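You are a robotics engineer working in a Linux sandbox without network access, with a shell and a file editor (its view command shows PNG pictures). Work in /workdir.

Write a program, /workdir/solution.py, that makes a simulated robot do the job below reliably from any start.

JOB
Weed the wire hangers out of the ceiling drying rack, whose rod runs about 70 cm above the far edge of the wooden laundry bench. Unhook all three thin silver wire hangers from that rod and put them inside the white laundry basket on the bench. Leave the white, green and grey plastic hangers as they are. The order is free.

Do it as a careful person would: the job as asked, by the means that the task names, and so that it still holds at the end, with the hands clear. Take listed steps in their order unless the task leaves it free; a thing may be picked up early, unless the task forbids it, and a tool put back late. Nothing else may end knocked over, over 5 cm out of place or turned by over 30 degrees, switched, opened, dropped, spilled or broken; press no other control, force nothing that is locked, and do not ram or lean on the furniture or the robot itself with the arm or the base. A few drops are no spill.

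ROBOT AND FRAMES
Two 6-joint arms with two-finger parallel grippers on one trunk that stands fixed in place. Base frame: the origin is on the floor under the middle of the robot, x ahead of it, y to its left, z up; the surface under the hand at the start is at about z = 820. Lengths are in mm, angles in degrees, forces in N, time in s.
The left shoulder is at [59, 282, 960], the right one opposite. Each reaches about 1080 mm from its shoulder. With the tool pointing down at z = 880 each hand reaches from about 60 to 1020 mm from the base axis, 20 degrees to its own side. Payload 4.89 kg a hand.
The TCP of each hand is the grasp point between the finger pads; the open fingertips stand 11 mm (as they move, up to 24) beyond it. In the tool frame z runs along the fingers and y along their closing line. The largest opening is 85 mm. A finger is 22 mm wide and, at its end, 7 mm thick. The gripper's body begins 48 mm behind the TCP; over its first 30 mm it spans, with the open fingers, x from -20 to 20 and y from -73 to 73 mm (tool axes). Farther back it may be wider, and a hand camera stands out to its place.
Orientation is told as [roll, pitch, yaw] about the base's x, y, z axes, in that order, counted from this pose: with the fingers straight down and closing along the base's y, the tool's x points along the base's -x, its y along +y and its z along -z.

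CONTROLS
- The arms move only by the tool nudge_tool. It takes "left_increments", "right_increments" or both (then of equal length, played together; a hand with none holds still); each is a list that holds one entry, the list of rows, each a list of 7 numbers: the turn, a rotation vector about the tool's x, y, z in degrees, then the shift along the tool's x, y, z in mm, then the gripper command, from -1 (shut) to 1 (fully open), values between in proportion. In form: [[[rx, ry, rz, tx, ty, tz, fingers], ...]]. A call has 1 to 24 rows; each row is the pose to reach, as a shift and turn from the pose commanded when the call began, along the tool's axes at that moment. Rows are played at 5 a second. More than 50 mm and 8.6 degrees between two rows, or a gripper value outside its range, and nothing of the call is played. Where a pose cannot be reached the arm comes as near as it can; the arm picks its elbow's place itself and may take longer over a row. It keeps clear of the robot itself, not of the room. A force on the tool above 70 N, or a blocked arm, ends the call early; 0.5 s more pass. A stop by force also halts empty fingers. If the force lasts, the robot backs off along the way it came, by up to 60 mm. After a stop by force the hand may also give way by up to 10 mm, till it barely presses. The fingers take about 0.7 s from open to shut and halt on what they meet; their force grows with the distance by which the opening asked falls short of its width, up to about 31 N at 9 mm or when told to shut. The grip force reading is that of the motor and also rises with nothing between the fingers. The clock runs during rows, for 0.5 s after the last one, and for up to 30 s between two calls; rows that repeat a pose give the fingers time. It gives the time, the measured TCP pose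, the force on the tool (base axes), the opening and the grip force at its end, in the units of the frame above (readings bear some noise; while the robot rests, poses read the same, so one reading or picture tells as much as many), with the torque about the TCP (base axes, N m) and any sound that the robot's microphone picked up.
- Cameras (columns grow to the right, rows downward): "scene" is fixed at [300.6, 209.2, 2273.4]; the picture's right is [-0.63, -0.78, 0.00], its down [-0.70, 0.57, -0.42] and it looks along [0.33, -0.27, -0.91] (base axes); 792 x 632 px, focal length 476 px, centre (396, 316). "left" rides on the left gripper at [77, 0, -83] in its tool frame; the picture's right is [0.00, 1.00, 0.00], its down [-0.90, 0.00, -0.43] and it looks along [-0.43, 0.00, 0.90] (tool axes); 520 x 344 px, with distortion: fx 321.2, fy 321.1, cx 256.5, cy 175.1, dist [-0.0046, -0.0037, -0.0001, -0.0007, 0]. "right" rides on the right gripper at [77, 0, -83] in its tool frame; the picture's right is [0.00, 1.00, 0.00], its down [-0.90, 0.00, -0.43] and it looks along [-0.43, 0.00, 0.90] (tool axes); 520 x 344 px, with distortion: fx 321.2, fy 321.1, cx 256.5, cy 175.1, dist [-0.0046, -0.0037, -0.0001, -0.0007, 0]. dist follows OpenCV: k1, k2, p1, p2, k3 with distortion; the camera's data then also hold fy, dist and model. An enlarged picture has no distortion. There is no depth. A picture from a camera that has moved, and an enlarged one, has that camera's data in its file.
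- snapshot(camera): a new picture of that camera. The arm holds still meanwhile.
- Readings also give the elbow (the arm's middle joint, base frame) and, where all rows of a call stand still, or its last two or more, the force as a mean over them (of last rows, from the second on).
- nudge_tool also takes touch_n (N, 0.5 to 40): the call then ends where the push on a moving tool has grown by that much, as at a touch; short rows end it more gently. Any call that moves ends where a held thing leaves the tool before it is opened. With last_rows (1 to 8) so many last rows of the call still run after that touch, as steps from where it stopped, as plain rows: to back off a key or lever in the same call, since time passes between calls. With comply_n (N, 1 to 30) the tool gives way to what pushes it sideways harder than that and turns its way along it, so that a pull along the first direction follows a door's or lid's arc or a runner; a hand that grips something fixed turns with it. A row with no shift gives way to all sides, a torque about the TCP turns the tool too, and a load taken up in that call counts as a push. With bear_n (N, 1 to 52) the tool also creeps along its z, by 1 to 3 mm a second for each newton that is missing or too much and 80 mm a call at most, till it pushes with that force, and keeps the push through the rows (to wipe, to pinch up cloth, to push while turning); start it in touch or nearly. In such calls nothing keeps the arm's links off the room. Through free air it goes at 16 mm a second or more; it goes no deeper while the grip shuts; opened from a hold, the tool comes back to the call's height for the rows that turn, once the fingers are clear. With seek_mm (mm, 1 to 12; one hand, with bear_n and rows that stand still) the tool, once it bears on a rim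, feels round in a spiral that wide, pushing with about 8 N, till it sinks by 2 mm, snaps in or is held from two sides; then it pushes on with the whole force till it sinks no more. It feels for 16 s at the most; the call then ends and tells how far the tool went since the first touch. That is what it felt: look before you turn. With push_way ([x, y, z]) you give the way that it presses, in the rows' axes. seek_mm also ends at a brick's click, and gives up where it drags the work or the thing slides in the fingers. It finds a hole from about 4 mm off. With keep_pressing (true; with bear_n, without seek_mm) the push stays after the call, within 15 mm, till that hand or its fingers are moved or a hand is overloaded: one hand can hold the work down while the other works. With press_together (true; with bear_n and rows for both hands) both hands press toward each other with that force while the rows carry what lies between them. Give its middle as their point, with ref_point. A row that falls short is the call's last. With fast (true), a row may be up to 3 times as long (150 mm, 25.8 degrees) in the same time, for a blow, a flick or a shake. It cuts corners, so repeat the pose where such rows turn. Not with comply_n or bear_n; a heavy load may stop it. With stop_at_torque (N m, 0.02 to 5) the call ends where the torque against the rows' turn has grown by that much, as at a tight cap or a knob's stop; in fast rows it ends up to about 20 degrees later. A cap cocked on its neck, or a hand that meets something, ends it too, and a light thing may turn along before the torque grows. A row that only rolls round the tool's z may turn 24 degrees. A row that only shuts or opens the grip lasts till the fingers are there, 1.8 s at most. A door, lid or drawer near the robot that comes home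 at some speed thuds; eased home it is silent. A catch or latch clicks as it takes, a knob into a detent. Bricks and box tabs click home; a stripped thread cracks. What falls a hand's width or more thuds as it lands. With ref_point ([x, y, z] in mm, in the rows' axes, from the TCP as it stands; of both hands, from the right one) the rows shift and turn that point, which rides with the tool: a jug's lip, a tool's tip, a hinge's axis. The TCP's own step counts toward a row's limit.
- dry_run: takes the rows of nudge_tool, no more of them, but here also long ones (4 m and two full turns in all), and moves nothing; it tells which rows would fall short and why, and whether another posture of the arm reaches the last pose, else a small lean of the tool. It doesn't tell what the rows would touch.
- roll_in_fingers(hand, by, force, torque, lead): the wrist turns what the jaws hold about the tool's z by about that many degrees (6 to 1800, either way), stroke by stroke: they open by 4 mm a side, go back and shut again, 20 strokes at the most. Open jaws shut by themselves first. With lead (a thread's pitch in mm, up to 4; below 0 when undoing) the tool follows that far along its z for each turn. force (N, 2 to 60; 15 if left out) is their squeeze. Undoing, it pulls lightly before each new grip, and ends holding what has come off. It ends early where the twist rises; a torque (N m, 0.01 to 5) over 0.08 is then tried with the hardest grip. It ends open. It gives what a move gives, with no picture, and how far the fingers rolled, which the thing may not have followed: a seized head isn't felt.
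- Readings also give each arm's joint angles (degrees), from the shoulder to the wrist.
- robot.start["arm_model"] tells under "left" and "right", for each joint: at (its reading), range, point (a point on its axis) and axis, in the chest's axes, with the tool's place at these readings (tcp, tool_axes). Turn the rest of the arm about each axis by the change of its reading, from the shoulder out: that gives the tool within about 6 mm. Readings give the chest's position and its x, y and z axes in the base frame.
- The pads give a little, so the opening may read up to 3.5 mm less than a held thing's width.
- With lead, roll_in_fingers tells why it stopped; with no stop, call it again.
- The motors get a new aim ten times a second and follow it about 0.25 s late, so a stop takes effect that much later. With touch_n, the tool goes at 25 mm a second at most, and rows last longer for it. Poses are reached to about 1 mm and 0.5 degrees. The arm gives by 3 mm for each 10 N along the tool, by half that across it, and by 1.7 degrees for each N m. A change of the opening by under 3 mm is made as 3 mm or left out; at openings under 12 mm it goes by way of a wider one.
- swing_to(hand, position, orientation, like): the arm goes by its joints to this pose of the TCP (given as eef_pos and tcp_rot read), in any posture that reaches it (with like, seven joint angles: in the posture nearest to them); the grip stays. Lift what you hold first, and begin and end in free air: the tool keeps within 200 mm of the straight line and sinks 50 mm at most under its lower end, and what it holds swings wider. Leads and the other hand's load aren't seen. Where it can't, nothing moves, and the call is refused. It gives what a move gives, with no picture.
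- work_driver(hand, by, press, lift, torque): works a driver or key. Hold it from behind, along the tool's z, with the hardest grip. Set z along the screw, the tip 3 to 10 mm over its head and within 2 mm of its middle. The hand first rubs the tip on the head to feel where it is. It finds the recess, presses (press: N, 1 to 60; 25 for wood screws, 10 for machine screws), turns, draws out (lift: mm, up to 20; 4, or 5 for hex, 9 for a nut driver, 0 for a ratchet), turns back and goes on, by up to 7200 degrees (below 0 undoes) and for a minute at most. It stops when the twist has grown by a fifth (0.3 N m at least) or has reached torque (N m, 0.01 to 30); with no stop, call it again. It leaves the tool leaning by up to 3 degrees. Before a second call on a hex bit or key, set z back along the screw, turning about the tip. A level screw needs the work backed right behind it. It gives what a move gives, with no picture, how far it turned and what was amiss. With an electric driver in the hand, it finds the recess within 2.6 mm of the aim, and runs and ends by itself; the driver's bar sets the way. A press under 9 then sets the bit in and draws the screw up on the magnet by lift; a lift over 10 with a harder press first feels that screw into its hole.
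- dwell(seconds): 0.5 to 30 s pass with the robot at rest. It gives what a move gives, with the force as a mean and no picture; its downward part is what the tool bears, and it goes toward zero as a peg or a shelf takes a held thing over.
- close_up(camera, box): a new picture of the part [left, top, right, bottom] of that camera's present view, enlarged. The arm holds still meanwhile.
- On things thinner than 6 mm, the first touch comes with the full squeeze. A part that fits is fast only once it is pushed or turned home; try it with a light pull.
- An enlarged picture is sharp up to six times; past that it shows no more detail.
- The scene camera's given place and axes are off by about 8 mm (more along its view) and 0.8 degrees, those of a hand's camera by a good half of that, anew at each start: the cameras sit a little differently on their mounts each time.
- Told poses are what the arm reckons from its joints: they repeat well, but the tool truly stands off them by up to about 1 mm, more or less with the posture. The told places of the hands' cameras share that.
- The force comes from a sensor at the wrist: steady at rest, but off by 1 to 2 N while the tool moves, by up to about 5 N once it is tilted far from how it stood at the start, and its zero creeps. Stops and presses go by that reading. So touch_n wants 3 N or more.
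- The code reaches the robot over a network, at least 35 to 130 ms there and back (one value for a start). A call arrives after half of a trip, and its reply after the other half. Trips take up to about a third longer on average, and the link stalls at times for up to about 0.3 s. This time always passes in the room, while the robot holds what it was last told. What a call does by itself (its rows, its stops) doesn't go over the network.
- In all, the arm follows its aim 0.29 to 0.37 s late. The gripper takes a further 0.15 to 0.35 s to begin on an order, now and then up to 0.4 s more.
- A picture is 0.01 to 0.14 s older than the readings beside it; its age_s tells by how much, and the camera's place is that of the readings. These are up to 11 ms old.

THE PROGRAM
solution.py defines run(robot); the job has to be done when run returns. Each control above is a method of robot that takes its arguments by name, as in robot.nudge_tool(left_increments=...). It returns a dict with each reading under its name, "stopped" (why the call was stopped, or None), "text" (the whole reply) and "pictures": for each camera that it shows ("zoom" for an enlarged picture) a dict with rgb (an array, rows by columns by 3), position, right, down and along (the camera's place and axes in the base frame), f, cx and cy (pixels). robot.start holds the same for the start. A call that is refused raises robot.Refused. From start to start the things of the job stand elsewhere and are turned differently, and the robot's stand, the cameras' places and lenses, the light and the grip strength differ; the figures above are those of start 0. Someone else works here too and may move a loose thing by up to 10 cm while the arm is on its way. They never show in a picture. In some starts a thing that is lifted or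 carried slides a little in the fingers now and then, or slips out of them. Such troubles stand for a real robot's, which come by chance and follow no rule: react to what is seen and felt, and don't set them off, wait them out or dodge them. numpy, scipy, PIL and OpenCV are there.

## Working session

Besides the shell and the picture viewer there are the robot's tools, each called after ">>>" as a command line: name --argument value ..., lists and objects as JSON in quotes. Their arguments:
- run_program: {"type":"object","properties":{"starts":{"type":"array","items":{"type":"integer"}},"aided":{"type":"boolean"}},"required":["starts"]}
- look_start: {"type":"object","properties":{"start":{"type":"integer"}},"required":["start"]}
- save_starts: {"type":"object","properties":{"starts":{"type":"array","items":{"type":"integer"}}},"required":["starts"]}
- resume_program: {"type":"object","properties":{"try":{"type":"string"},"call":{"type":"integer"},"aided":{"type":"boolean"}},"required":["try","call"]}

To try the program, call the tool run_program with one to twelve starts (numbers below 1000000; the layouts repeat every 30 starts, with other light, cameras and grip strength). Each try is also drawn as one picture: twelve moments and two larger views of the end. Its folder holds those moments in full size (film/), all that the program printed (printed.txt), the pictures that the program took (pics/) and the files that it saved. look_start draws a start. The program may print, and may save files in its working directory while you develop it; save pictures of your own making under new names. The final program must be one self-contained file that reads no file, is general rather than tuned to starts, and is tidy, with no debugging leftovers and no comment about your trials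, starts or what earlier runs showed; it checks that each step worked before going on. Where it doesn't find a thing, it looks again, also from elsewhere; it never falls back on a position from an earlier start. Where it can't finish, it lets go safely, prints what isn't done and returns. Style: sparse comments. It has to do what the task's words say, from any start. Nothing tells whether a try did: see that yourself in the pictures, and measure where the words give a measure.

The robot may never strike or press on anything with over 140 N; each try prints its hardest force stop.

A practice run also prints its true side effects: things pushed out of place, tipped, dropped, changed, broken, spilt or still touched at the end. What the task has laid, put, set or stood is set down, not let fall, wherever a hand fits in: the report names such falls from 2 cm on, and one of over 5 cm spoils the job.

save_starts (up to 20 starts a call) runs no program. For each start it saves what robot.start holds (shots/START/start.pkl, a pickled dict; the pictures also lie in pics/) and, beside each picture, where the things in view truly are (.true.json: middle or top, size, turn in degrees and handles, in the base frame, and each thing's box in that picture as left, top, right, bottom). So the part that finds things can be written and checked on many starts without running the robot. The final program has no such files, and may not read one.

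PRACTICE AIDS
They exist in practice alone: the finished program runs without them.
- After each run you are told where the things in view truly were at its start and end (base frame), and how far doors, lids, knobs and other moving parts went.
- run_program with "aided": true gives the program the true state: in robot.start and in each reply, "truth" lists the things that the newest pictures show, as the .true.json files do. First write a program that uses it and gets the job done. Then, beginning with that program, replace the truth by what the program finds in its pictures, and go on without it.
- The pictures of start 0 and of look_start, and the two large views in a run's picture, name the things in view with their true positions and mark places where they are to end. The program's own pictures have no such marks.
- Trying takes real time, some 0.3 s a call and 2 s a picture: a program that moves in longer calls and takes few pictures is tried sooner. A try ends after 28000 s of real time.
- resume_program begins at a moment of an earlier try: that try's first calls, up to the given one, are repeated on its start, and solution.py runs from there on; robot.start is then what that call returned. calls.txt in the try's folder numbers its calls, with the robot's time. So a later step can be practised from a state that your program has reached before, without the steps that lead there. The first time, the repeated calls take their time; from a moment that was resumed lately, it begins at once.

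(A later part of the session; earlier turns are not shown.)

```bash
cd /workdir && cat p4.py
```

```text
# ---------------------------------------------------------------- planning

END_GRIP = shift(-164, 0, 60) @ level(0, 24) @ shift(z=-5)
WATCH = shift(-65, 0, -120)
LEAN, LANDING_TILT = 18.0, 8.0
PARK = pose((155, -280, 1630)) @ level(0, 70) @ shift(z=242)
STANDBY = pose((380, 300, 1390), DOWN)
TRUNK = np.array([(-85, 0, z, 30) for z in range(1000, 1400, 50)] + [(-90, y, 1470, 95) for y in (-80, 0, 80)])


def hook_grip(skew):
    """The tool in the hanger's frame: jaws across the hook, the hand leaning away from its camera."""
    return pose(RING) @ turn(Y, skew) @ turn(X, -LEAN) @ turn(Z, 90) @ pose(R=DOWN)


def tipping(foot, skew, tipped=80, lean=0, slant=0, steps=1):
    """Tool poses that tip a hanger over its lower edge while the hook swivels about an axis of that slant."""
    axis = turn(Y, slant)[:3, 0]
    return [foot @ shift(y=drag) @ turn(X, -a) @ shift(z=-FOOT_V) @ turn(axis, a - b + LEAN, RING) @ hook_grip(skew)
            for a, b, drag in np.linspace((LANDING_TILT, LANDING_TILT + LEAN, 0), (tipped, lean, 6), steps + 1)]


def unhooking(H, hook):
    """Tool poses that take the hook up, over the rod and down beside it."""
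    aside = 47 if hook > 0 else 56
    path = [(0, 14), (0, 17), (4, 26), (11, 34), (24, 46), (40, 45), (aside, 28), (aside, -42)]
    return [H @ shift(hook * u, 0, v) @ END_GRIP for u, v in path]


def looking(eye, target):
    """The tool, camera on top, that shows the target a little above the fingers."""
    d = np.subtract(target, eye)
    az, el = np.degrees([np.arctan2(d[1], d[0]), np.arctan2(d[2], np.hypot(*d[:2]))])
    return pose(eye) @ level(az, el + 18) @ shift(-77, 0, 83)


def upright(p):
    return pose(p[:3]) @ turn(Z, p[3]) @ turn(Y, p[4]) @ turn(X, p[5])


def bearings(H):
    return np.r_[H[:3, 3], Rot.from_matrix(H[:3, :3]).as_euler("ZYX", degrees=True)]


class Room:
    def __init__(self):
        self.basket = None
        self.rod = None

    def gap(self, balls, other=None, rack=True):
        gaps = [ball_gap(balls, TRUNK)]
        if self.basket is not None:
            gaps.append(basket_gap(self.basket, balls))
        if self.rod is not None and rack:
            d = self.rod - (240, 213) - balls[:, [0, 2]]
            gaps.append((np.linalg.norm(np.maximum(d, 0), axis=1) + np.minimum(d.max(1), 0) - balls[:, 3]).min())
        if other is not None:
            gaps.append(ball_gap(balls, other) - 15)
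        return min(gaps)

    def follow(self, kin, q, poses, load=None, **options):
        """The least clearance along these poses, and the joint angles at their end."""
        least = np.inf
        for T in poses:
            q, before = kin.inverse(T, q), q
            if q is None or np.abs(q - before).max() > 45:
                return -np.inf, before
            least = min(least, self.gap(kin.balls(q, load), **options))
        return least, q

    def route(self, arm, goal, other):
        kin = arm.kin
        q = kin.posture(goal)
        if q is None:
            raise Trouble(f"the {arm.side} hand cannot reach its goal")

        def by_joints(a, b):
            return [kin.forward(v)[0] for v in np.linspace(a, b, int(np.abs(b - a).max() / 7) + 2)[1:]]

        def ways():
            if arm.q[5] * q[5] > 0 and abs(q[6] - arm.q[6]) < 170:
                yield line(arm.tool, [goal], 40, 7)
            yield by_joints(arm.q, q)
            for swing, lift, fold in ((0, -15, 0), (0, 0, -20), (0, -25, 15), (0, -20, -15), (20, -10, 0)):
                via = (arm.q + q) / 2 + [swing, lift, 0, fold, 0, 0, 0]
                yield by_joints(arm.q, via) + by_joints(via, q)

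        wanted = min([35] + [self.gap(kin.balls(v, arm.load), other) - 3 for v in (arm.q, q)])
        best = (-np.inf, None)
        for way in ways():
            best = max(best, (self.follow(kin, arm.q, way, arm.load, other=other)[0], way), key=first)
            if best[0] >= wanted:
                break
        if best[0] < 12: note("route gap", arm.side, best[0], wanted)  #DBG
        if best[0] < min(wanted - 5, 0):
            raise Trouble(f"the {arm.side} arm has no free way")
        return best[1][:-1] + [goal]

    def carry(self, kin, q, grip, start, goal, other=None):
        """A way on which the hanger keeps hanging straight, turned whichever way round the wrist allows."""
        a, b = bearings(start), bearings(goal)
        ways = []
        short = (b[3] - a[3] + 180) % 360 - 180
        for spin, part in itertools.product((short, short - 360 * np.sign(short)), (1, 0.6, 0.3, 0)):
            b[3] = a[3] + spin
            spun = np.r_[a[:3] + part * (b - a)[:3], b[3], part * b[4:]]
            way = [upright(p) @ grip for s, e in ((a, spun), (spun, b))
                   for p in np.linspace(s, e, int(np.linalg.norm((e - s) / np.repeat([30, 7], 3))) + 2)[1:]]
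            gap = self.follow(kin, q, way, inv(grip), other=other)[0]
            ways.append((gap, way))
            if gap > 20:
                break
        return max(ways, key=first)

    def foot(self, side):
        return self.basket @ turn(Z, 180 * side) @ shift(0, -102, FLOOR_Z)

    def way_down(self, kin, q, foot, skew, slants):
        """How flat the arm has room to lay the hanger, best about the first of the slants."""
        ways = []
        for tipped in range(82, 57, -4):
            for lean, slant in itertools.product((0, -7, -14, -21), slants):
                gap = self.follow(kin, q, tipping(foot, skew, tipped, lean, slant, 3))[0]
                score = min(gap, 14) + 0.1 * gap + tipped - 0.4 * abs(slant - slants[0])
                ways.append((score, gap, (tipped, lean, slant)))
            if max(ways)[1] > 14:
                break
        return max(ways)

    def swivel_plan(self, kin, H, hook):
        """How far to turn a hanger on its hook so that the upper arm stays clear of the basket."""
        plans = []
        for angle in (0, 7, -7, -14, -21):
            T = H @ turn(Z, angle)
            q = kin.posture(T @ END_GRIP)
            if q is not None and (angle == 0 or -22 < bearings(T)[3] < 6):
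                gap = self.follow(kin, q, unhooking(T, hook)[-3:], rack=False)[0]
                plans.append((min(gap, 14) - 0.1 * abs(angle), gap, angle))
        _, gap, angle = max(plans, default=(0, -np.inf, 0))
        note("swivel", gap, angle)  #DBG
        if gap < -25:
            raise Trouble("a hanger is out of reach")
        return angle

    def retreat(self, arm, H, other):
        """Out of the rack and down, for a hanger that hung at H."""
        ways = []
        for yaw, aside in ((0, -20), (-10, -20), (-20, -20), (-20, 20), (10, -20)):
            places = [shift(-50, 0, -45), shift(-170, -20, -60), shift(-300, aside, -120) @ turn(Z, yaw) @ turn(Y, 12)]
            way = line(arm.tool, [H @ T @ END_GRIP for T in places], 25, 5)
            gap, q = self.follow(arm.kin, arm.q, way[:4], rack=False)
            gap = self.follow(arm.kin, q, way[4:], inv(END_GRIP), other=other, rack=False)[0]
            ways.append((min(gap, 22), way))
        note("retreat", [round(max(w[0], -99)) for w in ways])  #DBG
        return max(ways, key=first)[1]

    def lay_plan(self, kin, skews=(0, 12, -12)):
        """How a hanger that hangs from this arm enters the basket, lands on edge and is tipped flat."""
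        plans = []
        for side, skew in itertools.product((0, 1), skews):
            foot, grip = self.foot(side), hook_grip(skew)
            landing = tipping(foot, skew)[0]
            q = kin.posture(landing)
            if q is None:
                continue
            ways_in = []
            for tilt in (0, 12, -12, 22, -22, 30, -30):
                entry = foot @ shift(tilt, 30, RIM_Z - FLOOR_Z + 62 + 2.6 * abs(tilt)) @ turn(Y, tilt)
                way = line(landing, [entry @ grip], 60, 10)
                gap, end = self.follow(kin, q, way)
                gap = min([gap] + [self.gap(hanger_balls(T @ inv(grip))) + 12 for T in way])
                ways_in.append((min(gap, 22) + 0.3 * min(end[3], 35) - 0.05 * abs(tilt), gap, entry, end[6]))
            score_in, gap_in, entry, wrist = max(ways_in, key=first)
            score_down, gap_down, how = self.way_down(kin, q, foot, skew, [0.7 * skew, 0] if skew else [0])
            plan = SimpleNamespace(gap=min(gap_in, gap_down), side=side, entry=entry, wrist=wrist, skew=skew)
            plan.dbg = (foot[:2, 1], np.array([gap_in, gap_down, skew, bearings(entry)[4], *how, wrist]))  #DBG
            plans.append((score_in + score_down - 0.2 * abs(skew) - 0.025 * abs(wrist), plan))
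        plan = max(plans, key=first, default=(0, None))[1]
        if plan is None or plan.gap < 0:
            raise Trouble("the floor of the basket is out of reach")
        note("lay", *plan.dbg)  #DBG
        return plan

    def meeting(self, giver, taker, lay, held):
        """Where a hanger that is held by its end changes hands, and how its hook is taken."""
        plans = []
        grip = hook_grip(lay.skew)
        for place in itertools.product((380, 430, 480), (10, 80, 150, 220), (1215, 1260), (30, 45, 60, 75), (12, 22, 32), [0]):
            H = upright(place)
            qg = giver.posture(H @ held)
            if qg is None or qg[5] > -30:
                continue
            room = min(self.gap(giver.balls(qg, inv(held))), self.follow(giver, qg, [H @ held @ shift(z=-110)])[0])
            for facing in (0, 180) if room > 5 else ():
                take = H @ turn(Z, facing) @ grip
                qt = taker.posture(take @ WATCH)
                if qt is not None and abs(qt[6]) < 150:
                    gap, q = self.follow(taker, qt, [take @ WATCH, take], other=giver.balls(qg))
                    score = min(gap, room, 35) + 0.3 * min(qt[3], 35) - 0.05 * abs(q[6] - lay.wrist) - 0.2 * place[4]
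                    plans.append((score - 0.01 * place[1], H, facing, q))
        for wanted, (_, H, facing, q) in itertools.product((15, 0), sorted(plans, key=first, reverse=True)[:25]):
            if self.carry(taker, q, grip, H @ turn(Z, facing), lay.entry)[0] > wanted:
                note("meeting", bearings(H), facing, round(_), q)  #DBG
                return SimpleNamespace(place=H, facing=facing, take=turn(Z, facing) @ grip)
        raise Trouble("the hands have no place to meet")
```

```bash
cd /workdir && cat p5.py dev.py lib.py sum.sh u2.py
```

```text
# ---------------------------------------------------------------- the job

WANTED = 3
RACK_EYES = [[(480, -290, 1330), (470, -30, 1400), (500, -150, 1600)],
             [(430, -280, 1520), (430, -50, 1530), (520, -170, 1310)]]
BENCH_LOOKS = [(240, 230, 1420, 0), (450, 190, 1340, -30), (300, 290, 1400, 50)]


class Job:
    """The right hand unhooks each hanger by its end; the left takes it by the hook and lays it down."""

    def __init__(self, robot):
        self.robot = robot
        self.giver, self.taker = Arm(robot, "right"), Arm(robot, "left")
        self.room = Room()
        self.laid = 0

    def go(self, arm, goal, **pace):
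        other = self.taker if arm is self.giver else self.giver
        arm.move(*self.room.route(arm, goal, other.balls()), **pace)

    def scene(self):
        return View(self.robot.snapshot(camera="scene")["pictures"]["scene"])

    def search_basket(self, near, far):
        guesses = search_plane(near + far, RIM, RIM_Z, 180)[:6]
        fits = [fit(near, RIM, T, (0, 0, 2.5, 15, 15, 0)) for T in guesses]
        scores = [support(near, RIM, T, 3) + 0.5 * best_fit(far, RIM, [T], (0, 0, 1, 12, 12, 0))[0] for T in fits]
        score, basket = max(zip(scores, fits), key=first)
        note("basket search", np.round(np.array(scores) * 100), B=basket)  #DBG
        if score > 0.35:
            self.room.basket = basket
        return score > 0.35

    def find_basket(self):
        arms = self.giver, self.taker
        pictures = self.robot.start["pictures"]
        near = [View(pictures[arm.side], arm.mount) for arm in arms]
        for x, y, z, yaw in BENCH_LOOKS:
            for arm, side in zip(arms, (-1, 1)):
                arm.move(shift(x, side * y, z) @ turn(Z, side * yaw) @ pose(R=DOWN))
                near.append(arm.look())
            if self.search_basket(near, [self.scene()]):
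                return
        raise Trouble("the basket was not found")

    def basket_moved(self, view):
        before = self.room.basket
        score, basket = best_fit([view], RIM, [before], (0, 0, 0.7, 4, 4, 0))
        note("basket check", round(score, 2), B=basket)  #DBG
        if score > 0.25:
            self.room.basket = basket
        else:
            self.search_basket([view], [self.scene()])
        return np.linalg.norm(self.room.basket[:3, 3] - before[:3, 3]) > 15

    def survey(self):
        """The rightmost wire hanger on the rod."""
        room, missing, found = self.room, WANTED - self.laid, []
        for eyes in RACK_EYES:
            views = []
            for eye in eyes[::-1]:
                self.go(self.giver, looking(eye, (900, -210, 1410)))
                views.append(self.giver.look())
            for rod in rod_places(views)[:4] if room.rod is None else [room.rod]:
                found = max(hangers_on(views, rod)[:missing], found, key=len)
                if len(found) == missing:
                    break
            if found:
                room.rod = np.mean([h.pose[[0, 2], 3] for h in found], axis=0) + (0, ROD_V)
            if len(found) == missing:
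                break
        if not found:
            raise Trouble("no more wire hangers were found on the rod")
        return min(found, key=lambda h: h.pose[1, 3])

    def grasp(self, hanger):
        """Take the near end, after swivelling the hanger between the half-open fingers if need be."""
        arm = self.giver
        swivel = self.room.swivel_plan(arm.kin, hanger.pose, hanger.hook)

        def around_end(angle):
            return hanger.pose @ turn(Z, angle) @ turn(Z, swivel - angle, PIVOT) @ END_GRIP @ shift(z=-50)

        ready = shift(-100) @ around_end(0)
        self.go(arm, ready)
        score, hanger.pose = best_fit([arm.look()], HANGERS[hanger.hook], [hanger.pose], (0.3, 0, 1, 0, 4, 1))
        note("pre", round(score, 2), H=hanger.pose)  #DBG
        if score < 0.3:
            return False
        arm.opening = 24
        arm.move(around_end(0) @ shift(z=-35), mm=20)
        way = [around_end(angle) for angle in np.linspace(0, swivel, abs(swivel) // 2 + 1)]
        hanger.pose = hanger.pose @ turn(Z, swivel)
        arm.move(*way, hanger.pose @ END_GRIP, mm=12)
        arm.fingers(0)
        score = best_fit([arm.look()], HANGERS[hanger.hook], [hanger.pose], (0.5, 0, 0.5, 0, 2, 3))[0]
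        note("grip", arm.width, round(score, 2), H=hanger.pose)  #DBG
        if 1.5 < arm.width < 6 and score > 0.2 and self.unhook(hanger):
            return True
        arm.fingers(24)
        arm.move(arm.tool @ shift(z=-85), mm=12)
        arm.opening = OPEN
        arm.move(ready)
        return False

    def unhook(self, hanger):
        arm = self.giver
        way = [hanger.pose @ END_GRIP] + unhooking(hanger.pose, hanger.hook)
        if arm.attempt(*way[1:], mm=5, touch_n=6):
            return True
        reached = int(np.argmin([apart(arm.tool, T)[0] for T in way[:-1]]))
        arm.move(*way[reached::-1], mm=7)
        return False

    def hand_over(self, hanger, lay, meeting):
        giver, taker, room = self.giver, self.taker, self.room
        giver.load = inv(END_GRIP)
        giver.move(*room.retreat(giver, hanger.pose, taker.balls()))
        self.go(giver, meeting.place @ END_GRIP, mm=30, deg=6)
        shape = HANGERS[hanger.hook]
        for _ in range(4):
            if giver.width < 1.5:
                giver.load = None
                raise Trouble("a hanger slipped out of the right hand")
            self.go(taker, meeting.place @ meeting.take @ WATCH)
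            views = [taker.look()]
            guesses = [meeting.place @ turn(Y, sag, PIVOT) for sag in range(0, 31, 6)]
            score, H = best_fit(views, shape, guesses, (1, 3, 1, 5, 3, 5), PIVOT)
            way = line(taker.tool, [H @ meeting.take @ shift(z=-70), H @ meeting.take], 40, 7)
            gap = room.follow(taker.kin, taker.q, way, other=giver.kin.balls(giver.q))[0]
            note("meet", round(score, 2), round(max(gap, -99)), difference(meeting.place, H), H=H)  #DBG
            if score > 0.25 and gap > 5:
                for back in (70, 25):
                    taker.move(H @ meeting.take @ shift(z=-back), mm=25)
                    views.append(taker.look())
                    H = fit(views, shape, H, (1, 2, 1, 3, 2, 4), RING)
                note("near", H=H)  #DBG
                taker.move(H @ meeting.take, mm=15)
                taker.fingers(0)
                if 46 < taker.width < 58:
                    break
                taker.fingers(OPEN)
                taker.move(taker.tool @ shift(z=-70))
            elif score > 0.25:
                held = inv(H) @ giver.tool
                giver.load = inv(held)
                meeting = room.meeting(giver.kin, taker.kin, lay, held)
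                self.go(taker, STANDBY)
                self.go(giver, meeting.place @ held, mm=30, deg=6)
        else:
            raise Trouble("the left hand could not take a hanger over")
        giver.fingers(30)
        giver.load, taker.load = None, inv(hook_grip(lay.skew))
        giver.move(giver.tool @ shift(z=-110))
        giver.opening = OPEN
        self.go(giver, PARK)
        return -hanger.hook if meeting.facing else hanger.hook

    def check_hold(self, hook):
        """See how the hanger has rolled and swung in the left hand; gives the grip's skew and the view."""
        arm = self.taker
        view = arm.look()
        guesses = [arm.tool @ arm.load @ turn(Y, roll, RING) for roll in (0, -10, 10)]
        score, H = best_fit([view], HANGERS[hook], guesses, (3, 4, 2, 1, 3, 2), RING)
        note("hold", arm.width, round(score, 2), difference(guesses[0] @ pose(RING), H @ pose(RING)), H=H)  #DBG
        if arm.width < 1.5:
            arm.load = None
            raise Trouble("a hanger slipped out of the left hand")
        if score > 0.25:
            arm.load = inv(arm.tool) @ H
        return np.degrees(np.arcsin(arm.load[1, 2])), view

    def bring(self, hook, lay):
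        arm, room = self.taker, self.room
        skew = self.check_hold(hook)[0]
        for _ in range(3):
            grip = hook_grip(lay.skew)
            gap, way = room.carry(arm.kin, arm.q, grip, arm.tool @ inv(grip), lay.entry, self.giver.balls())
            if gap < 0:
                raise Trouble("the left arm has no free way to the basket")
            arm.move(*way)
            skew, view = self.check_hold(hook)
            if not self.basket_moved(view):
                return lay, skew
            lay = room.lay_plan(arm.kin, [skew])
        raise Trouble("the basket does not stay in its place")

    def lay_down(self, hook, lay, skew):
        arm, room = self.taker, self.room
        foot = room.foot(lay.side) @ shift(y=5 - 5 * self.laid)
        for _ in range(4):
            slant = 0.7 * skew + 5 * hook
            arm.move(shift(z=38) @ tipping(foot, skew)[0], mm=30, deg=5)
            _, gap, how = room.way_down(arm.kin, arm.q, foot, skew, [slant, slant / 2, 0])
            arc = tipping(foot, skew, *how, 24)
            for force in (3, 5):
                arm.attempt(shift(z=-12) @ arc[0], mm=2, touch_n=force)
                rise = arm.tool[2, 3] - arc[0][2, 3]
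                if rise < 14:
                    break
            note("down", round(skew), round(max(gap, -99)), np.array(how), "rise", round(rise))  #DBG
            before, skew = skew, self.check_hold(hook)[0]
            if abs(skew - before) < 3.5:
                break
        arc = [shift(z=rise * (1 - 0.6 * k / 24)) @ T for k, T in enumerate(arc)]
        arm.move(*arc[:12])
        arm.attempt(*arc[12:], touch_n=4)
        arm.look(); note("flat", round(arm.tool[2, 3] - FLOOR_Z), H=foot @ shift(y=6) @ turn(X, -how[0]) @ shift(z=27))  #DBG
        arm.fingers(70)
        arm.load = None
        arm.move(arm.tool @ shift(z=-60), lay.entry @ hook_grip(lay.skew))
        arm.look(); note("free", H=foot @ shift(y=6) @ turn(X, -90) @ shift(0, -2, 27))  #DBG
        arm.opening = OPEN
        self.laid += 1

    def work(self):
        giver, taker, room = self.giver, self.taker, self.room
        self.find_basket()
        self.go(taker, STANDBY)
        for _ in range(WANTED + 4):
            hanger = self.survey()
            lay = room.lay_plan(taker.kin)
            meeting = room.meeting(giver.kin, taker.kin, lay, END_GRIP)
            self.go(taker, meeting.place @ meeting.take @ WATCH)
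            if self.grasp(hanger):
                hook = self.hand_over(hanger, lay, meeting)
                self.lay_down(hook, *self.bring(hook, lay))
            self.go(taker, STANDBY)
            if self.laid == WANTED:
                return
        raise Trouble("a hanger would not come off the rod")


def run(robot):
    job = Job(robot)
    try:
        job.work()
    except (Trouble, robot.Refused) as trouble:
        print(f"Not done: {trouble}.")
    print(f"{job.laid} of {WANTED} wire hangers are in the basket.")


import pickle, traceback
np.set_printoptions(precision=1, suppress=True, linewidth=200, legacy='1.25')
LOG, TXT, LAST = [], [], {}
def note(*a, H=None, B=None):
    t = LAST.get('truth'); a = list(a)
    if t and H is not None:
        c = apply(H, [(0, 0, 83)])[0]; w = [x for x in t if x['name'] == 'wire hanger']
        if w:
            x = min(w, key=lambda x: np.linalg.norm(x['centre'] - c))
            a += ['err', (x['centre'] - c) @ H[:3, :3], round((x['yaw'] - bearings(H)[3] + 90) % 180 - 90, 1), x['tilt'], x['foot_top_z']]
    elif H is not None: a += [bearings(H)]
    if B is not None:
        w = [x for x in t or [] if 'laundry' in x['name']]
        a += ['err', w[0]['centre'][:2] - B[:2, 3], round((w[0]['yaw'] - bearings(B)[3] + 90) % 180 - 90, 1)] if w else [bearings(B)[[0, 1, 3]]]
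    LOG.append(dict(tag=a[0], args=a[1:], H=H, B=B))
    TXT.append(f"{LAST.get('n', 0):3} {LAST.get('time_s', 0):6.1f} " + ' '.join(map(str, a)))
class Spy:
    def __init__(s, r): s.r = r; s.start = r.start; s.Refused = r.Refused
    def __getattr__(s, k):
        def f(**kw):
            r = getattr(s.r, k)(**kw)
            LAST['n'] = LAST.get('n', 0) + 1; LAST.update({k: v for k, v in r.items() if k.startswith(('left', 'right', 'time'))})
            if r.get('pictures'):
                LAST['truth'] = r.get('truth')
                for c, p in r['pictures'].items():
                    p = dict(p); p['png'] = cv2.imencode('.png', p.pop('rgb'))[1]
                    LOG.append(dict(tag='pic', cam=c, pic=p, truth=r.get('truth'), n=LAST['n'], r={k: v for k, v in LAST.items() if k.startswith(('left', 'right'))}))
            ex = [l[:110] for l in r['text'].split('\n') if any(w in l for w in ('heard', 'sound', 'leant', 'leaves', 'left the', 'slid'))]
            if ex: note('!!', ex)
            return r
        return f
real_run = run
def run(robot):
    LOG.append(dict(tag='start', start=dict(robot.start))); LAST['truth'] = robot.start.get('truth')
    try: real_run(Spy(robot))
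    except Exception: print(traceback.format_exc()[-900:])
    finally:
        pickle.dump(LOG, open('log.pkl', 'wb')); open('log.txt', 'w').write('\n'.join(TXT) + '\n')
from dat import *
import time
exec(''.join(open(f).read() for f in ('p1.py','p2.py','p3.py','p4.py')))
def note(*a,**k): print('   ',*a)
def draw(v,items,z=2,box=None):
    im=cv2.resize(np.clip(v.rgb*min(2,130/v.rgb.mean()),0,255).astype('u1'),None,fx=z,fy=z,interpolation=cv2.INTER_CUBIC)
    for (sh,T),c in zip(items,[(255,0,0),(0,255,0),(255,255,0),(0,255,255)]*5):
        for p in v.project(apply(T,sh.points))[0]:
            if abs(p).max()<3000: cv2.circle(im,tuple(np.round((p+.5)*z-.5).astype(int).tolist()),1,c,-1)
    return im if box is None else im[box[1]*z:box[3]*z,box[0]*z:box[2]*z]
class Rb:
    def __init__(s,st): s.start=st
def mount_of(l,side): return Arm(Rb(l[0]['start']),side).mount
def wires(t): return sorted([x for x in t if x['name']=='wire hanger'],key=lambda x:x['centre'][1])
def err(H,t):
    c=apply(H,[(0,0,83)])[0];w=wires(t)
    if not w: return None
    x=min(w,key=lambda x:np.linalg.norm(x['centre']-c));return (x['centre']-c)@H[:3,:3]
def load(run,s):
    l=pickle.load(open(f'runs/{run}_start{s}/log.pkl','rb'))
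    for e in l:
        if e['tag']=='pic': e['pic']['rgb']=cv2.imdecode(e['pic'].pop('png'),1)
    return l
def pic(l,n): return [e for e in l if e['tag']=='pic' and e['n']==n][0]
def tbasket(l):
    b=[x for x in l[0]['start']['truth'] if 'laundry' in x['name']][0];return shift(*b['centre'][:2])@turn(Z,b['yaw'])
NAMES=sum([[n]*k for n,k in zip('sh up el fo w1 w2 w3 body cam tip'.split(),(4,30,4,18,7,6,8,3,2,2))],[])
def arm_at(l,n,side):
    A=Arm(Rb(l[0]['start']),side);A.read(pic(l,n)['r']);return A
#!/bin/sh
for d in /workdir/runs/$1_start*; do echo "== $d"; grep -h -E "${2:-!!|route gap|short right|short left [^s]|free}" $d/log.txt | cut -c1-170; done
from lib import *
from t3 import truth
np.set_printoptions(precision=0)
for s,dx,dy in [(s,0,0) for s in (0,1,3,5,7,11,12,15,18,24)]+[(5,0,-100),(1,80,0),(0,0,-100),(0,80,0),(12,0,100)]:
    d=pickle.load(open(f'shots/{s}/start.pkl','rb'));t=truth(s)
    b=[x for x in t if 'laundry' in x['name']][0];B=shift(dx,dy)@shift(*b['centre'][:2])@turn(Z,b['yaw'])
    KL,KR=Kinematics(d,'left'),Kinematics(d,'right');W=Room();W.basket=B;W.rod=np.array([940,1503.]);t0=time.time()
    print(s,dx,dy,bearings(B)[[0,1,3]])
    try:
        p=W.lay_plan(KL)
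        m=W.meeting(KR,KL,p,END_GRIP)
        qp=KR.posture(PARK);q=KL.posture(p.entry@hook_grip(p.skew))
        print('    park',qp,W.gap(KR.balls(qp)),[round(ball_gap(KL.balls(KL.inverse(T,q),inv(hook_grip(p.skew)) if k<2 else None),KR.balls(qp))) for k,T in enumerate([p.entry@hook_grip(p.skew)]+tipping(W.foot(p.side),p.skew))],round(time.time()-t0,1))
    except Trouble as e: print('   ',e)
```

```bash
cd /workdir && ls runs | tail -30; tail -5 runs/020_start10/calls.txt | cut -c1-400; tail -8 runs/020_start10/log.txt | cut -c1-200; echo; cat runs/020_start1/log.txt | cut -c1-200; echo; cat runs/020_start19/log.txt | cut -c1-200; cat e8.py
```

```text
013_start22
013_start5
013_start7
013_start8
014_start5
014_start8
015_start21
015_start3
015_start33
015_start35
015_start68
016_start2
016_start4
016_start6
016_start9
017_start9
018_start9
019_start1
019_start5
019_start6
020_start1
020_start10
020_start14
020_start15
020_start16
020_start17
020_start19
020_start9
021_start1
022_start1
24 60.0 s nudge_tool
25 64.7 s nudge_tool
26 66.8 s nudge_tool
27 66.8 s snapshot
28 68.5 s nudge_tool
 14   28.0 neck [0.59, 0.38] err [-0.9 -1.7 -2.5] 0.2 0 [1299.0, 1519.0]
 14   28.0 neck [0.2, 0.75] err [-0.1 -1.8 -2.8] -0.3 0 [1299.0, 1519.0]
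 14   28.0 lay [-1. -0.] [  45.3   18.3    0.    22.    82.   -14.     0.  -128.9]
 14   28.0 meeting [ 380.   80. 1215.   45.   12.   -0.] 0 28 [ 15.4  -7.9   0.   66.4  69.   71.1 154.1]
 15   44.5 swivel 13.514339977895816 -21
 17   46.2 pre 0.57 err [-0.9 -1.4 -3.2] -0.1 0 [1299.0, 1519.0]
 21   54.2 grip 0.0 0.56 err [-0.3 -1.7 -3.2] 12.9 0 [1299.0, 1519.0]
 28   68.5 short right None 9 1 [-1.8, 2.1, 0.7]

  5    4.0 basket search [61. 27. 34. 33. 28. 35.] err [-0.5  0. ] -0.3
 14   26.5 rod [1145. 1498.] [(-553, 0.13), (-381, 0.2), (-259, 0.16), (-56, 0.25), (-321, 0.17), (-514, 0.19), (-272, 0.11), (-375, 0.12)]
 14   26.5 rod [ 935. 1498.] [(-391, 0.55), (-235, 0.55), (-305, 0.4), (-387, 0.11), (-266, 0.25), (-427, 0.16), (-345, 0.14), (-359, 0.17)]
 14   26.5 neck [0.54, 0.03] err [ 0.8 -6.5  3.2] -0.5 0 [1299.0, 1519.0]
 14   26.5 neck [0.48, -0.01] err [-2.6 -5.5  1.8] -0.0 0 [1299.0, 1519.0]
 14   26.5 neck [0.54, 0.5] err [ 2.5 -5.   2.8] -0.4 0 [1299.0, 1519.0]
 14   26.5 lay [-1.  0.] [  43.4   14.    12.    30.    62.    -7.     8.4 -119.1]
 14   26.5 meeting [ 380.  150. 1215.   45.   12.   -0.] 0 29 [ -1.3  -9.6   0.   66.   52.1  60.6 136.5]
 15   42.0 swivel 13.811255837199099 -14
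 17   43.5 pre 0.61 err [-2.7 -3.9  2.8] -0.2 0 [1299.0, 1519.0]
 21   51.1 grip 4.0 0.57 err [ 0.5 -5.1  2.8] -0.2 1 [1299.0, 1519.0]
 23   59.9 retreat [22, 22, 22, 22, -4]
 24   63.5 route gap right 9.557929863098625 -6.2089845609386884
 27   70.5 meet 0.57 71 [  0.5   3.   -0.5  -2.5  -4.9 -12.6] err [1.8 0.1 6.3] -0.5 14 [1130.0, 1447.0]
 31   74.0 near err [ 1.  -0.2  2.1] -0.4 14 [1130.0, 1447.0]
 37   85.5 hold 53.2 0.57 [ 0.5 -1.6 -0.3 -0.2 -0.5  1.4] err [-0.2 -0.   1.3] -0.3 14 [1132.0, 1446.0]
 40  100.2 !! ['heard: thud', 'stopped in row 12 (left hand): the held thing left the tool; the commanded pose is now the measured one']
 40  100.2 short left stopped in row 12 (left hand): the held thing left the tool; t 128 8 [0.6, -0.1, 1.4]

  5    5.5 basket search [44. 26. 26. 28. 24. 26.] err [ 0.5 -0.5] -0.1
 14   29.4 rod [1145. 1500.] [(-127, 0.25), (-129, 0.15), (112, 0.13), (5, 0.17), (116, 0.09), (23, 0.17), (-240, 0.15), (87, 0.12)]
 14   29.4 rod [ 938. 1502.] [(-298, 0.5), (-142, 0.53), (-212, 0.47), (-141, 0.19), (-211, 0.17), (-81, 0.18), (-115, 0.17), (-299, 0.15)]
 14   29.4 neck [0.73, 0.19] err [-0.4  1.1  1.5] -0.1 0 [1299.0, 1519.0]
 14   29.4 neck [0.47, 0.06] err [ 1.9  1.7 -0.6] 0.4 0 [1299.0, 1519.0]
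 14   29.4 neck [0.18, 0.75] err [1.2 2.5 0.6] -0.0 0 [1299.0, 1519.0]
 14   29.4 lay [-1. -0.] [  45.3   18.3    0.    22.    82.   -14.     0.  -128.9]
 14   29.4 meeting [ 380.   80. 1215.   45.   12.   -0.] 0 28 [ 15.5  -7.9   0.   66.4  69.   71.1 154.1]
 15   46.3 swivel 14.706589343551698 -21
 17   48.2 pre 0.55 err [ 1.9  0.9 -0.8] 0.2 0 [1299.0, 1519.0]
 21   56.7 grip 0.0 0.54 err [ 1.4  1.5 -0.8] 17.2 0 [1299.0, 1519.0]
 31   73.6 rod [ 938.6 1502.5] [(-142, 0.52), (-299, 0.48), (-211, 0.51), (-145, 0.16), (-81, 0.19), (-115, 0.19), (-179, 0.14), (-211, 0.18)]
 31   73.6 neck [0.73, 0.21] err [ 1.2  2.1 -0. ] -0.2 0 [1299.0, 1519.0]
 31   73.6 neck [0.16, 0.72] err [2.1 2.6 0.3] -0.1 0 [1299.0, 1519.0]
 31   73.6 neck [0.5, 0.34] err [ 0.7  2.3 -0.3] -0.3 0 [1299.0, 1519.0]
 31   73.6 lay [-1. -0.] [  45.3   18.3    0.    22.    82.   -14.     0.  -128.9]
 31   73.6 meeting [ 380.   80. 1215.   45.   12.   -0.] 0 28 [ 15.5  -7.9   0.   66.4  69.   71.1 154.1]
 32   88.7 swivel 13.86127064286444 -14
 34   90.3 pre 0.59 err [ 0.7  1.5 -1. ] -0.3 0 [1299.0, 1519.0]
 38   98.5 grip 3.9 0.55 err [ 0.3  1.7 -1. ] 0.7 1 [1299.0, 1519.0]
 40  107.3 retreat [22, 22, 22, 22, 22]
 41  111.1 route gap right 10.495066070268665 -7.110095569378473
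 44  116.7 meet 0.47 73 [ 0.3  1.4  0.9 -2.6  0.1 -5. ] err [1.9 1.8 4.2] -0.9 13 [1142.0, 1449.0]
 48  120.5 near err [ 2.3  0.7 -0.9] -0.6 13 [1142.0, 1449.0]
 54  131.4 hold 53.1 0.5 [ 0.6 -1.7 -0.8 -0.1 -1.4 -0.7] err [0.1 0.9 0. ] -0.1 13 [1141.0, 1449.0]
 58  145.8 hold 53.1 0.54 [-0.4 -1.  -0.2 -0.9  0.1  0.9] err [-0.8  0.6 -1.3] 0.2 21 [1106.0, 1462.0]
 58  145.8 basket check 0.27 err [0.2 0.2] -0.0
 60  154.2 short left stopped in row 21 (left hand): the force on the tool changed b 11 0 [1.1, 0.0, -1.5]
 60  154.2 down 3 29 [ 82.  -14.    6.9] rise 3
 61  154.2 hold 53.1 0.58 [-0. -0. -0. -0.  0.  0.] err [-0.2  0.8 -0.8] -0.2 8 [823.0, 1047.0]
 64  164.1 flat 28 err [-2.8  0.8  3.8] -3.0 83 [823.0, 855.0]
 67  169.8 free err [-2.8  0.   3.8] -3.0 90 [824.0, 828.0]
 75  184.7 rod [ 938.2 1503. ] [(-142, 0.52), (-212, 0.51), (-143, 0.16), (-77, 0.18), (-177, 0.16), (-115, 0.18), (-212, 0.19), (-100, 0.23)]
 75  184.7 neck [0.75, 0.19] err [ 0.3  1.7 -0.5] -0.1 0 [1299.0, 1519.0]
 75  184.7 neck [0.15, 0.74] err [0.9 2.4 0.1] 0.2 0 [1299.0, 1519.0]
 75  184.7 lay [-1. -0.] [  45.3   18.2    0.    22.    82.   -14.     0.  -129. ]
 75  184.7 meeting [ 380.   80. 1215.   45.   12.   -0.] 0 28 [ 15.5  -7.9   0.   66.4  69.   71.1 154.1]
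 76  197.0 swivel 46.38836379569446 0
 78  198.9 pre 0.56 err [ 0.9  1.7 -0.1] -0.0 0 [1299.0, 1519.0]
 82  205.0 grip 3.9 0.55 err [ 1.2  0.7 -0.1] -0.0 0 [1299.0, 1519.0]
 84  214.0 retreat [22, 22, -99, -99, 22]
 85  217.3 route gap right 8.695705513525334 -8.558398546346552
 88  222.7 meet 0.48 72 [ 0.1  2.8  0.6 -4.3  0.  -9. ] err [1.2 0.8 5.1] -0.6 13 [1136.0, 1448.0]
 92  226.3 near err [ 4.1 -0.2 -0.2] -0.3 13 [1136.0, 1448.0]
 98  237.5 hold 52.8 0.53 [ 0.6 -3.5 -0.2  0.2 -1.  -0.5] err [-1.3  0.3  0.5] 0.0 13 [1137.0, 1447.0]

def note(*a,**k): pass
def camera_mount(*a): return np.array([[0.9999540502320005, 0.007843347526761812, -0.00562246550984788, -1.715621389929595], [-0.007873258594356426, 0.9999539060236476, -0.005432617159686575, -2.7944728623747324], [0.005579566043937043, 0.005477261587694145, 0.9999691593013957, 7.5835795478406], [0.0, 0.0, 0.0, 1.0]])
H0=np.array([[0.69042110944732, -0.6993891970608229, 0.1848606033316689, 380.4387979161971], [0.6772208785826823, 0.7147266185671746, 0.1747505145149269, 144.6382098086959], [-0.254343415958092, 0.004540016095711671, 0.9671033114474478, 1206.9903776840683], [0.0, 0.0, 0.0, 1.0]])
def run(robot):
    np.set_printoptions(precision=1,suppress=True)
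    robot.start['pictures']={'right':0,'left':0};L=Arm(robot,'left');R=Arm(robot,'right');R.opening=0
    g=hook_grip(SK);L.move(H0@g,mm=15);L.fingers(0);R.fingers(30);R.move(R.tool@shift(z=-110));L.load=inv(g)
    def see(t):
        v=L.look();sc,H=best_fit([v],HANGERS[1],[L.tool@L.load],(3,4,3,1,3,2),RING);L.load=inv(L.tool)@H
        print(t,robot.dwell(seconds=.5)['time_s'],L.width,round(sc,2),difference(L.tool@inv(g)@pose(RING),H@pose(RING)))
    see('a')
    for k in range(3): robot.dwell(seconds=8);see('wait')
    for k in range(6):
        if not L.attempt(shift(y=150*(-1)**k)@L.tool,mm=25): print('lost');break
        see('move')
SK=12
```

```bash
cd /workdir && timeout 500 python u2.py
```

```text
0 0 0 [530. -51. -12.]
    lay [-0. -1.] [ 27.  23.   0.  12.  82.   0.   0. -63.]
    meeting [ 380.  150. 1215.   45.   12.   -0.] 0 31 [  4. -12.   0.  69.  63.  69. 142.]
    park [  3. -28.   0.  61.  13. -91.  -3.] 94.59952113593158 [276, 389, 326] 4.4
1 0 0 [ 357. -420.   89.]
    lay [-1.  0.] [  43.   14.   12.   30.   62.   -7.    8. -119.]
    meeting [ 380.  150. 1215.   45.   12.   -0.] 0 29 [ -1. -10.   0.  66.  52.  61. 136.]
    park [  4. -28.   0.  61.  13. -91.  -3.] 61.61617811554129 [169, 204, 84] 3.6
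3 0 0 [ 380. -149.  -90.]
    lay [1. 0.] [ 47.  16.   0. -12.  82.  -7.   0.  39.]
    meeting [ 480.   80. 1215.   45.   12.   -0.] 0 37 [ 12.   4.   0.  55.  68.  71. 151.]
    park [  3. -28.   0.  61.  13. -91.  -3.] 90.90647289693896 [206, 165, 263] 3.2
5 0 0 [ 356. -250.  -90.]
    lay [-1. -0.] [  45.   17.    0.   22.   82.  -14.    0. -130.]
    meeting [ 380.   80. 1215.   45.   12.   -0.] 0 28 [ 15.  -8.   0.  66.  69.  71. 154.]
    park [  3. -28.   0.  61.  13. -91.  -3.] 60.67873684210531 [199, 225, 94] 5.2
7 0 0 [ 352. -135.   83.]
    lay [ 1. -0.] [ 47.  21.   0. -12.  82.  -7.   0.  32.]
    meeting [ 480.   80. 1215.   45.   12.   -0.] 0 36 [ 12.   4.   0.  55.  68.  71. 151.]
    park [  3. -28.   0.  61.  13. -91.  -3.] 43.66908086567065 [220, 118, 241] 3.3
11 0 0 [ 407. -162.   74.]
    lay [ 1. -0.] [ 43.  24.   0. -30.  82.  -7.   0.   2.]
    meeting [ 480.   80. 1215.   45.   12.   -0.] 0 35 [ 12.   4.   0.  55.  68.  71. 151.]
    park [  3. -28.   0.  61.  13. -91.  -3.] 74.13183129759378 [248, 145, 284] 3.5
12 0 0 [374. 107. -91.]
    lay [ 1. -0.] [ 50.  34.   0.   0.  82. -14.   0.  25.]
    meeting [ 380.   80. 1215.   45.   12.   -0.] 0 36 [ 15.  -8.   0.  66.  69.  71. 154.]
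    park [  4. -28.   0.  61.  13. -91.  -3.] 95.24002139227895 [283, 216, 395] 2.9
15 0 0 [ 336. -110.   92.]
    lay [1. 0.] [ 50.  17.   0.   0.  82. -14.   0.  50.]
    meeting [ 480.   80. 1215.   45.   12.   -0.] 0 37 [ 12.   4.   0.  55.  68.  70. 151.]
    park [  4. -28.   0.  61.  13. -91.  -3.] 55.56874154696891 [178, 130, 238] 3.0
18 0 0 [ 352. -234.   88.]
    lay [-1.  0.] [  47.   21.    0.   12.   82.  -14.    0. -131.]
    meeting [ 380.   80. 1215.   45.   12.   -0.] 0 28 [ 15.  -8.   0.  66.  69.  71. 154.]
    park [  3. -28.   0.  61.  13. -91.  -3.] 51.571837093152254 [158, 225, 94] 3.9
24 0 0 [ 337. -250.  -90.]
    lay [-1. -0.] [  45.   18.    0.   22.   82.  -14.    0. -129.]
    meeting [ 380.   80. 1215.   45.   12.   -0.] 0 28 [ 15.  -8.   0.  66.  69.  71. 154.]
    park [  3. -28.   0.  61.  13. -91.  -3.] 41.66315789473691 [188, 215, 77] 3.7
5 0 -100 [ 356. -350.  -90.]
    lay [-1. -0.] [  43.   15.    0.   30.   74.   -7.    0. -125.]
    meeting [ 380.   80. 1215.   45.   12.   -0.] 0 28 [ 15.  -8.   0.  66.  69.  71. 154.]
    park [  3. -28.   0.  61.  13. -91.  -3.] 60.67873684210531 [173, 217, 89] 2.6
1 80 0 [ 437. -420.   89.]
    lay [-1.  0.] [  43.   13.   12.   30.   58.    0.    8. -123.]
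    meeting [ 380.  150. 1215.   45.   12.   -0.] 0 29 [ -1. -10.   0.  66.  52.  61. 136.]
    park [  4. -28.   0.  61.  13. -91.  -3.] 95.17056257397155 [234, 231, 147] 1.6
0 0 -100 [ 530. -151.  -12.]
    lay [-0. -1.] [ 27.  13.  12.  12.  78.   0.   8. -54.]
    meeting [ 380.  150. 1215.   45.   12.   -0.] 0 32 [ -1. -10.   0.  66.  52.  61. 136.]
    park [  3. -28.   0.  61.  13. -91.  -3.] 94.59952113593158 [194, 320, 257] 4.9
0 80 0 [610. -51. -12.]
    lay [-0. -1.] [ 24.  23.  12.  12.  82.   0.   8. -67.]
    meeting [ 380.  150. 1215.   45.   12.   -0.] 0 31 [ -1. -10.   0.  66.  52.  61. 136.]
    park [  3. -28.   0.  61.  13. -91.  -3.] 94.59952113593158 [303, 412, 346] 5.0
12 0 100 [374. 207. -91.]
    lay [ 1. -0.] [ 50.  34.   0.   0.  82. -14.   0.  12.]
    meeting [ 380.   80. 1215.   45.   12.   -0.] 0 35 [ 15.  -8.   0.  66.  69.  71. 154.]
    park [  4. -28.   0.  61.  13. -91.  -3.] 95.24002139227895 [340, 282, 383] 1.7
```

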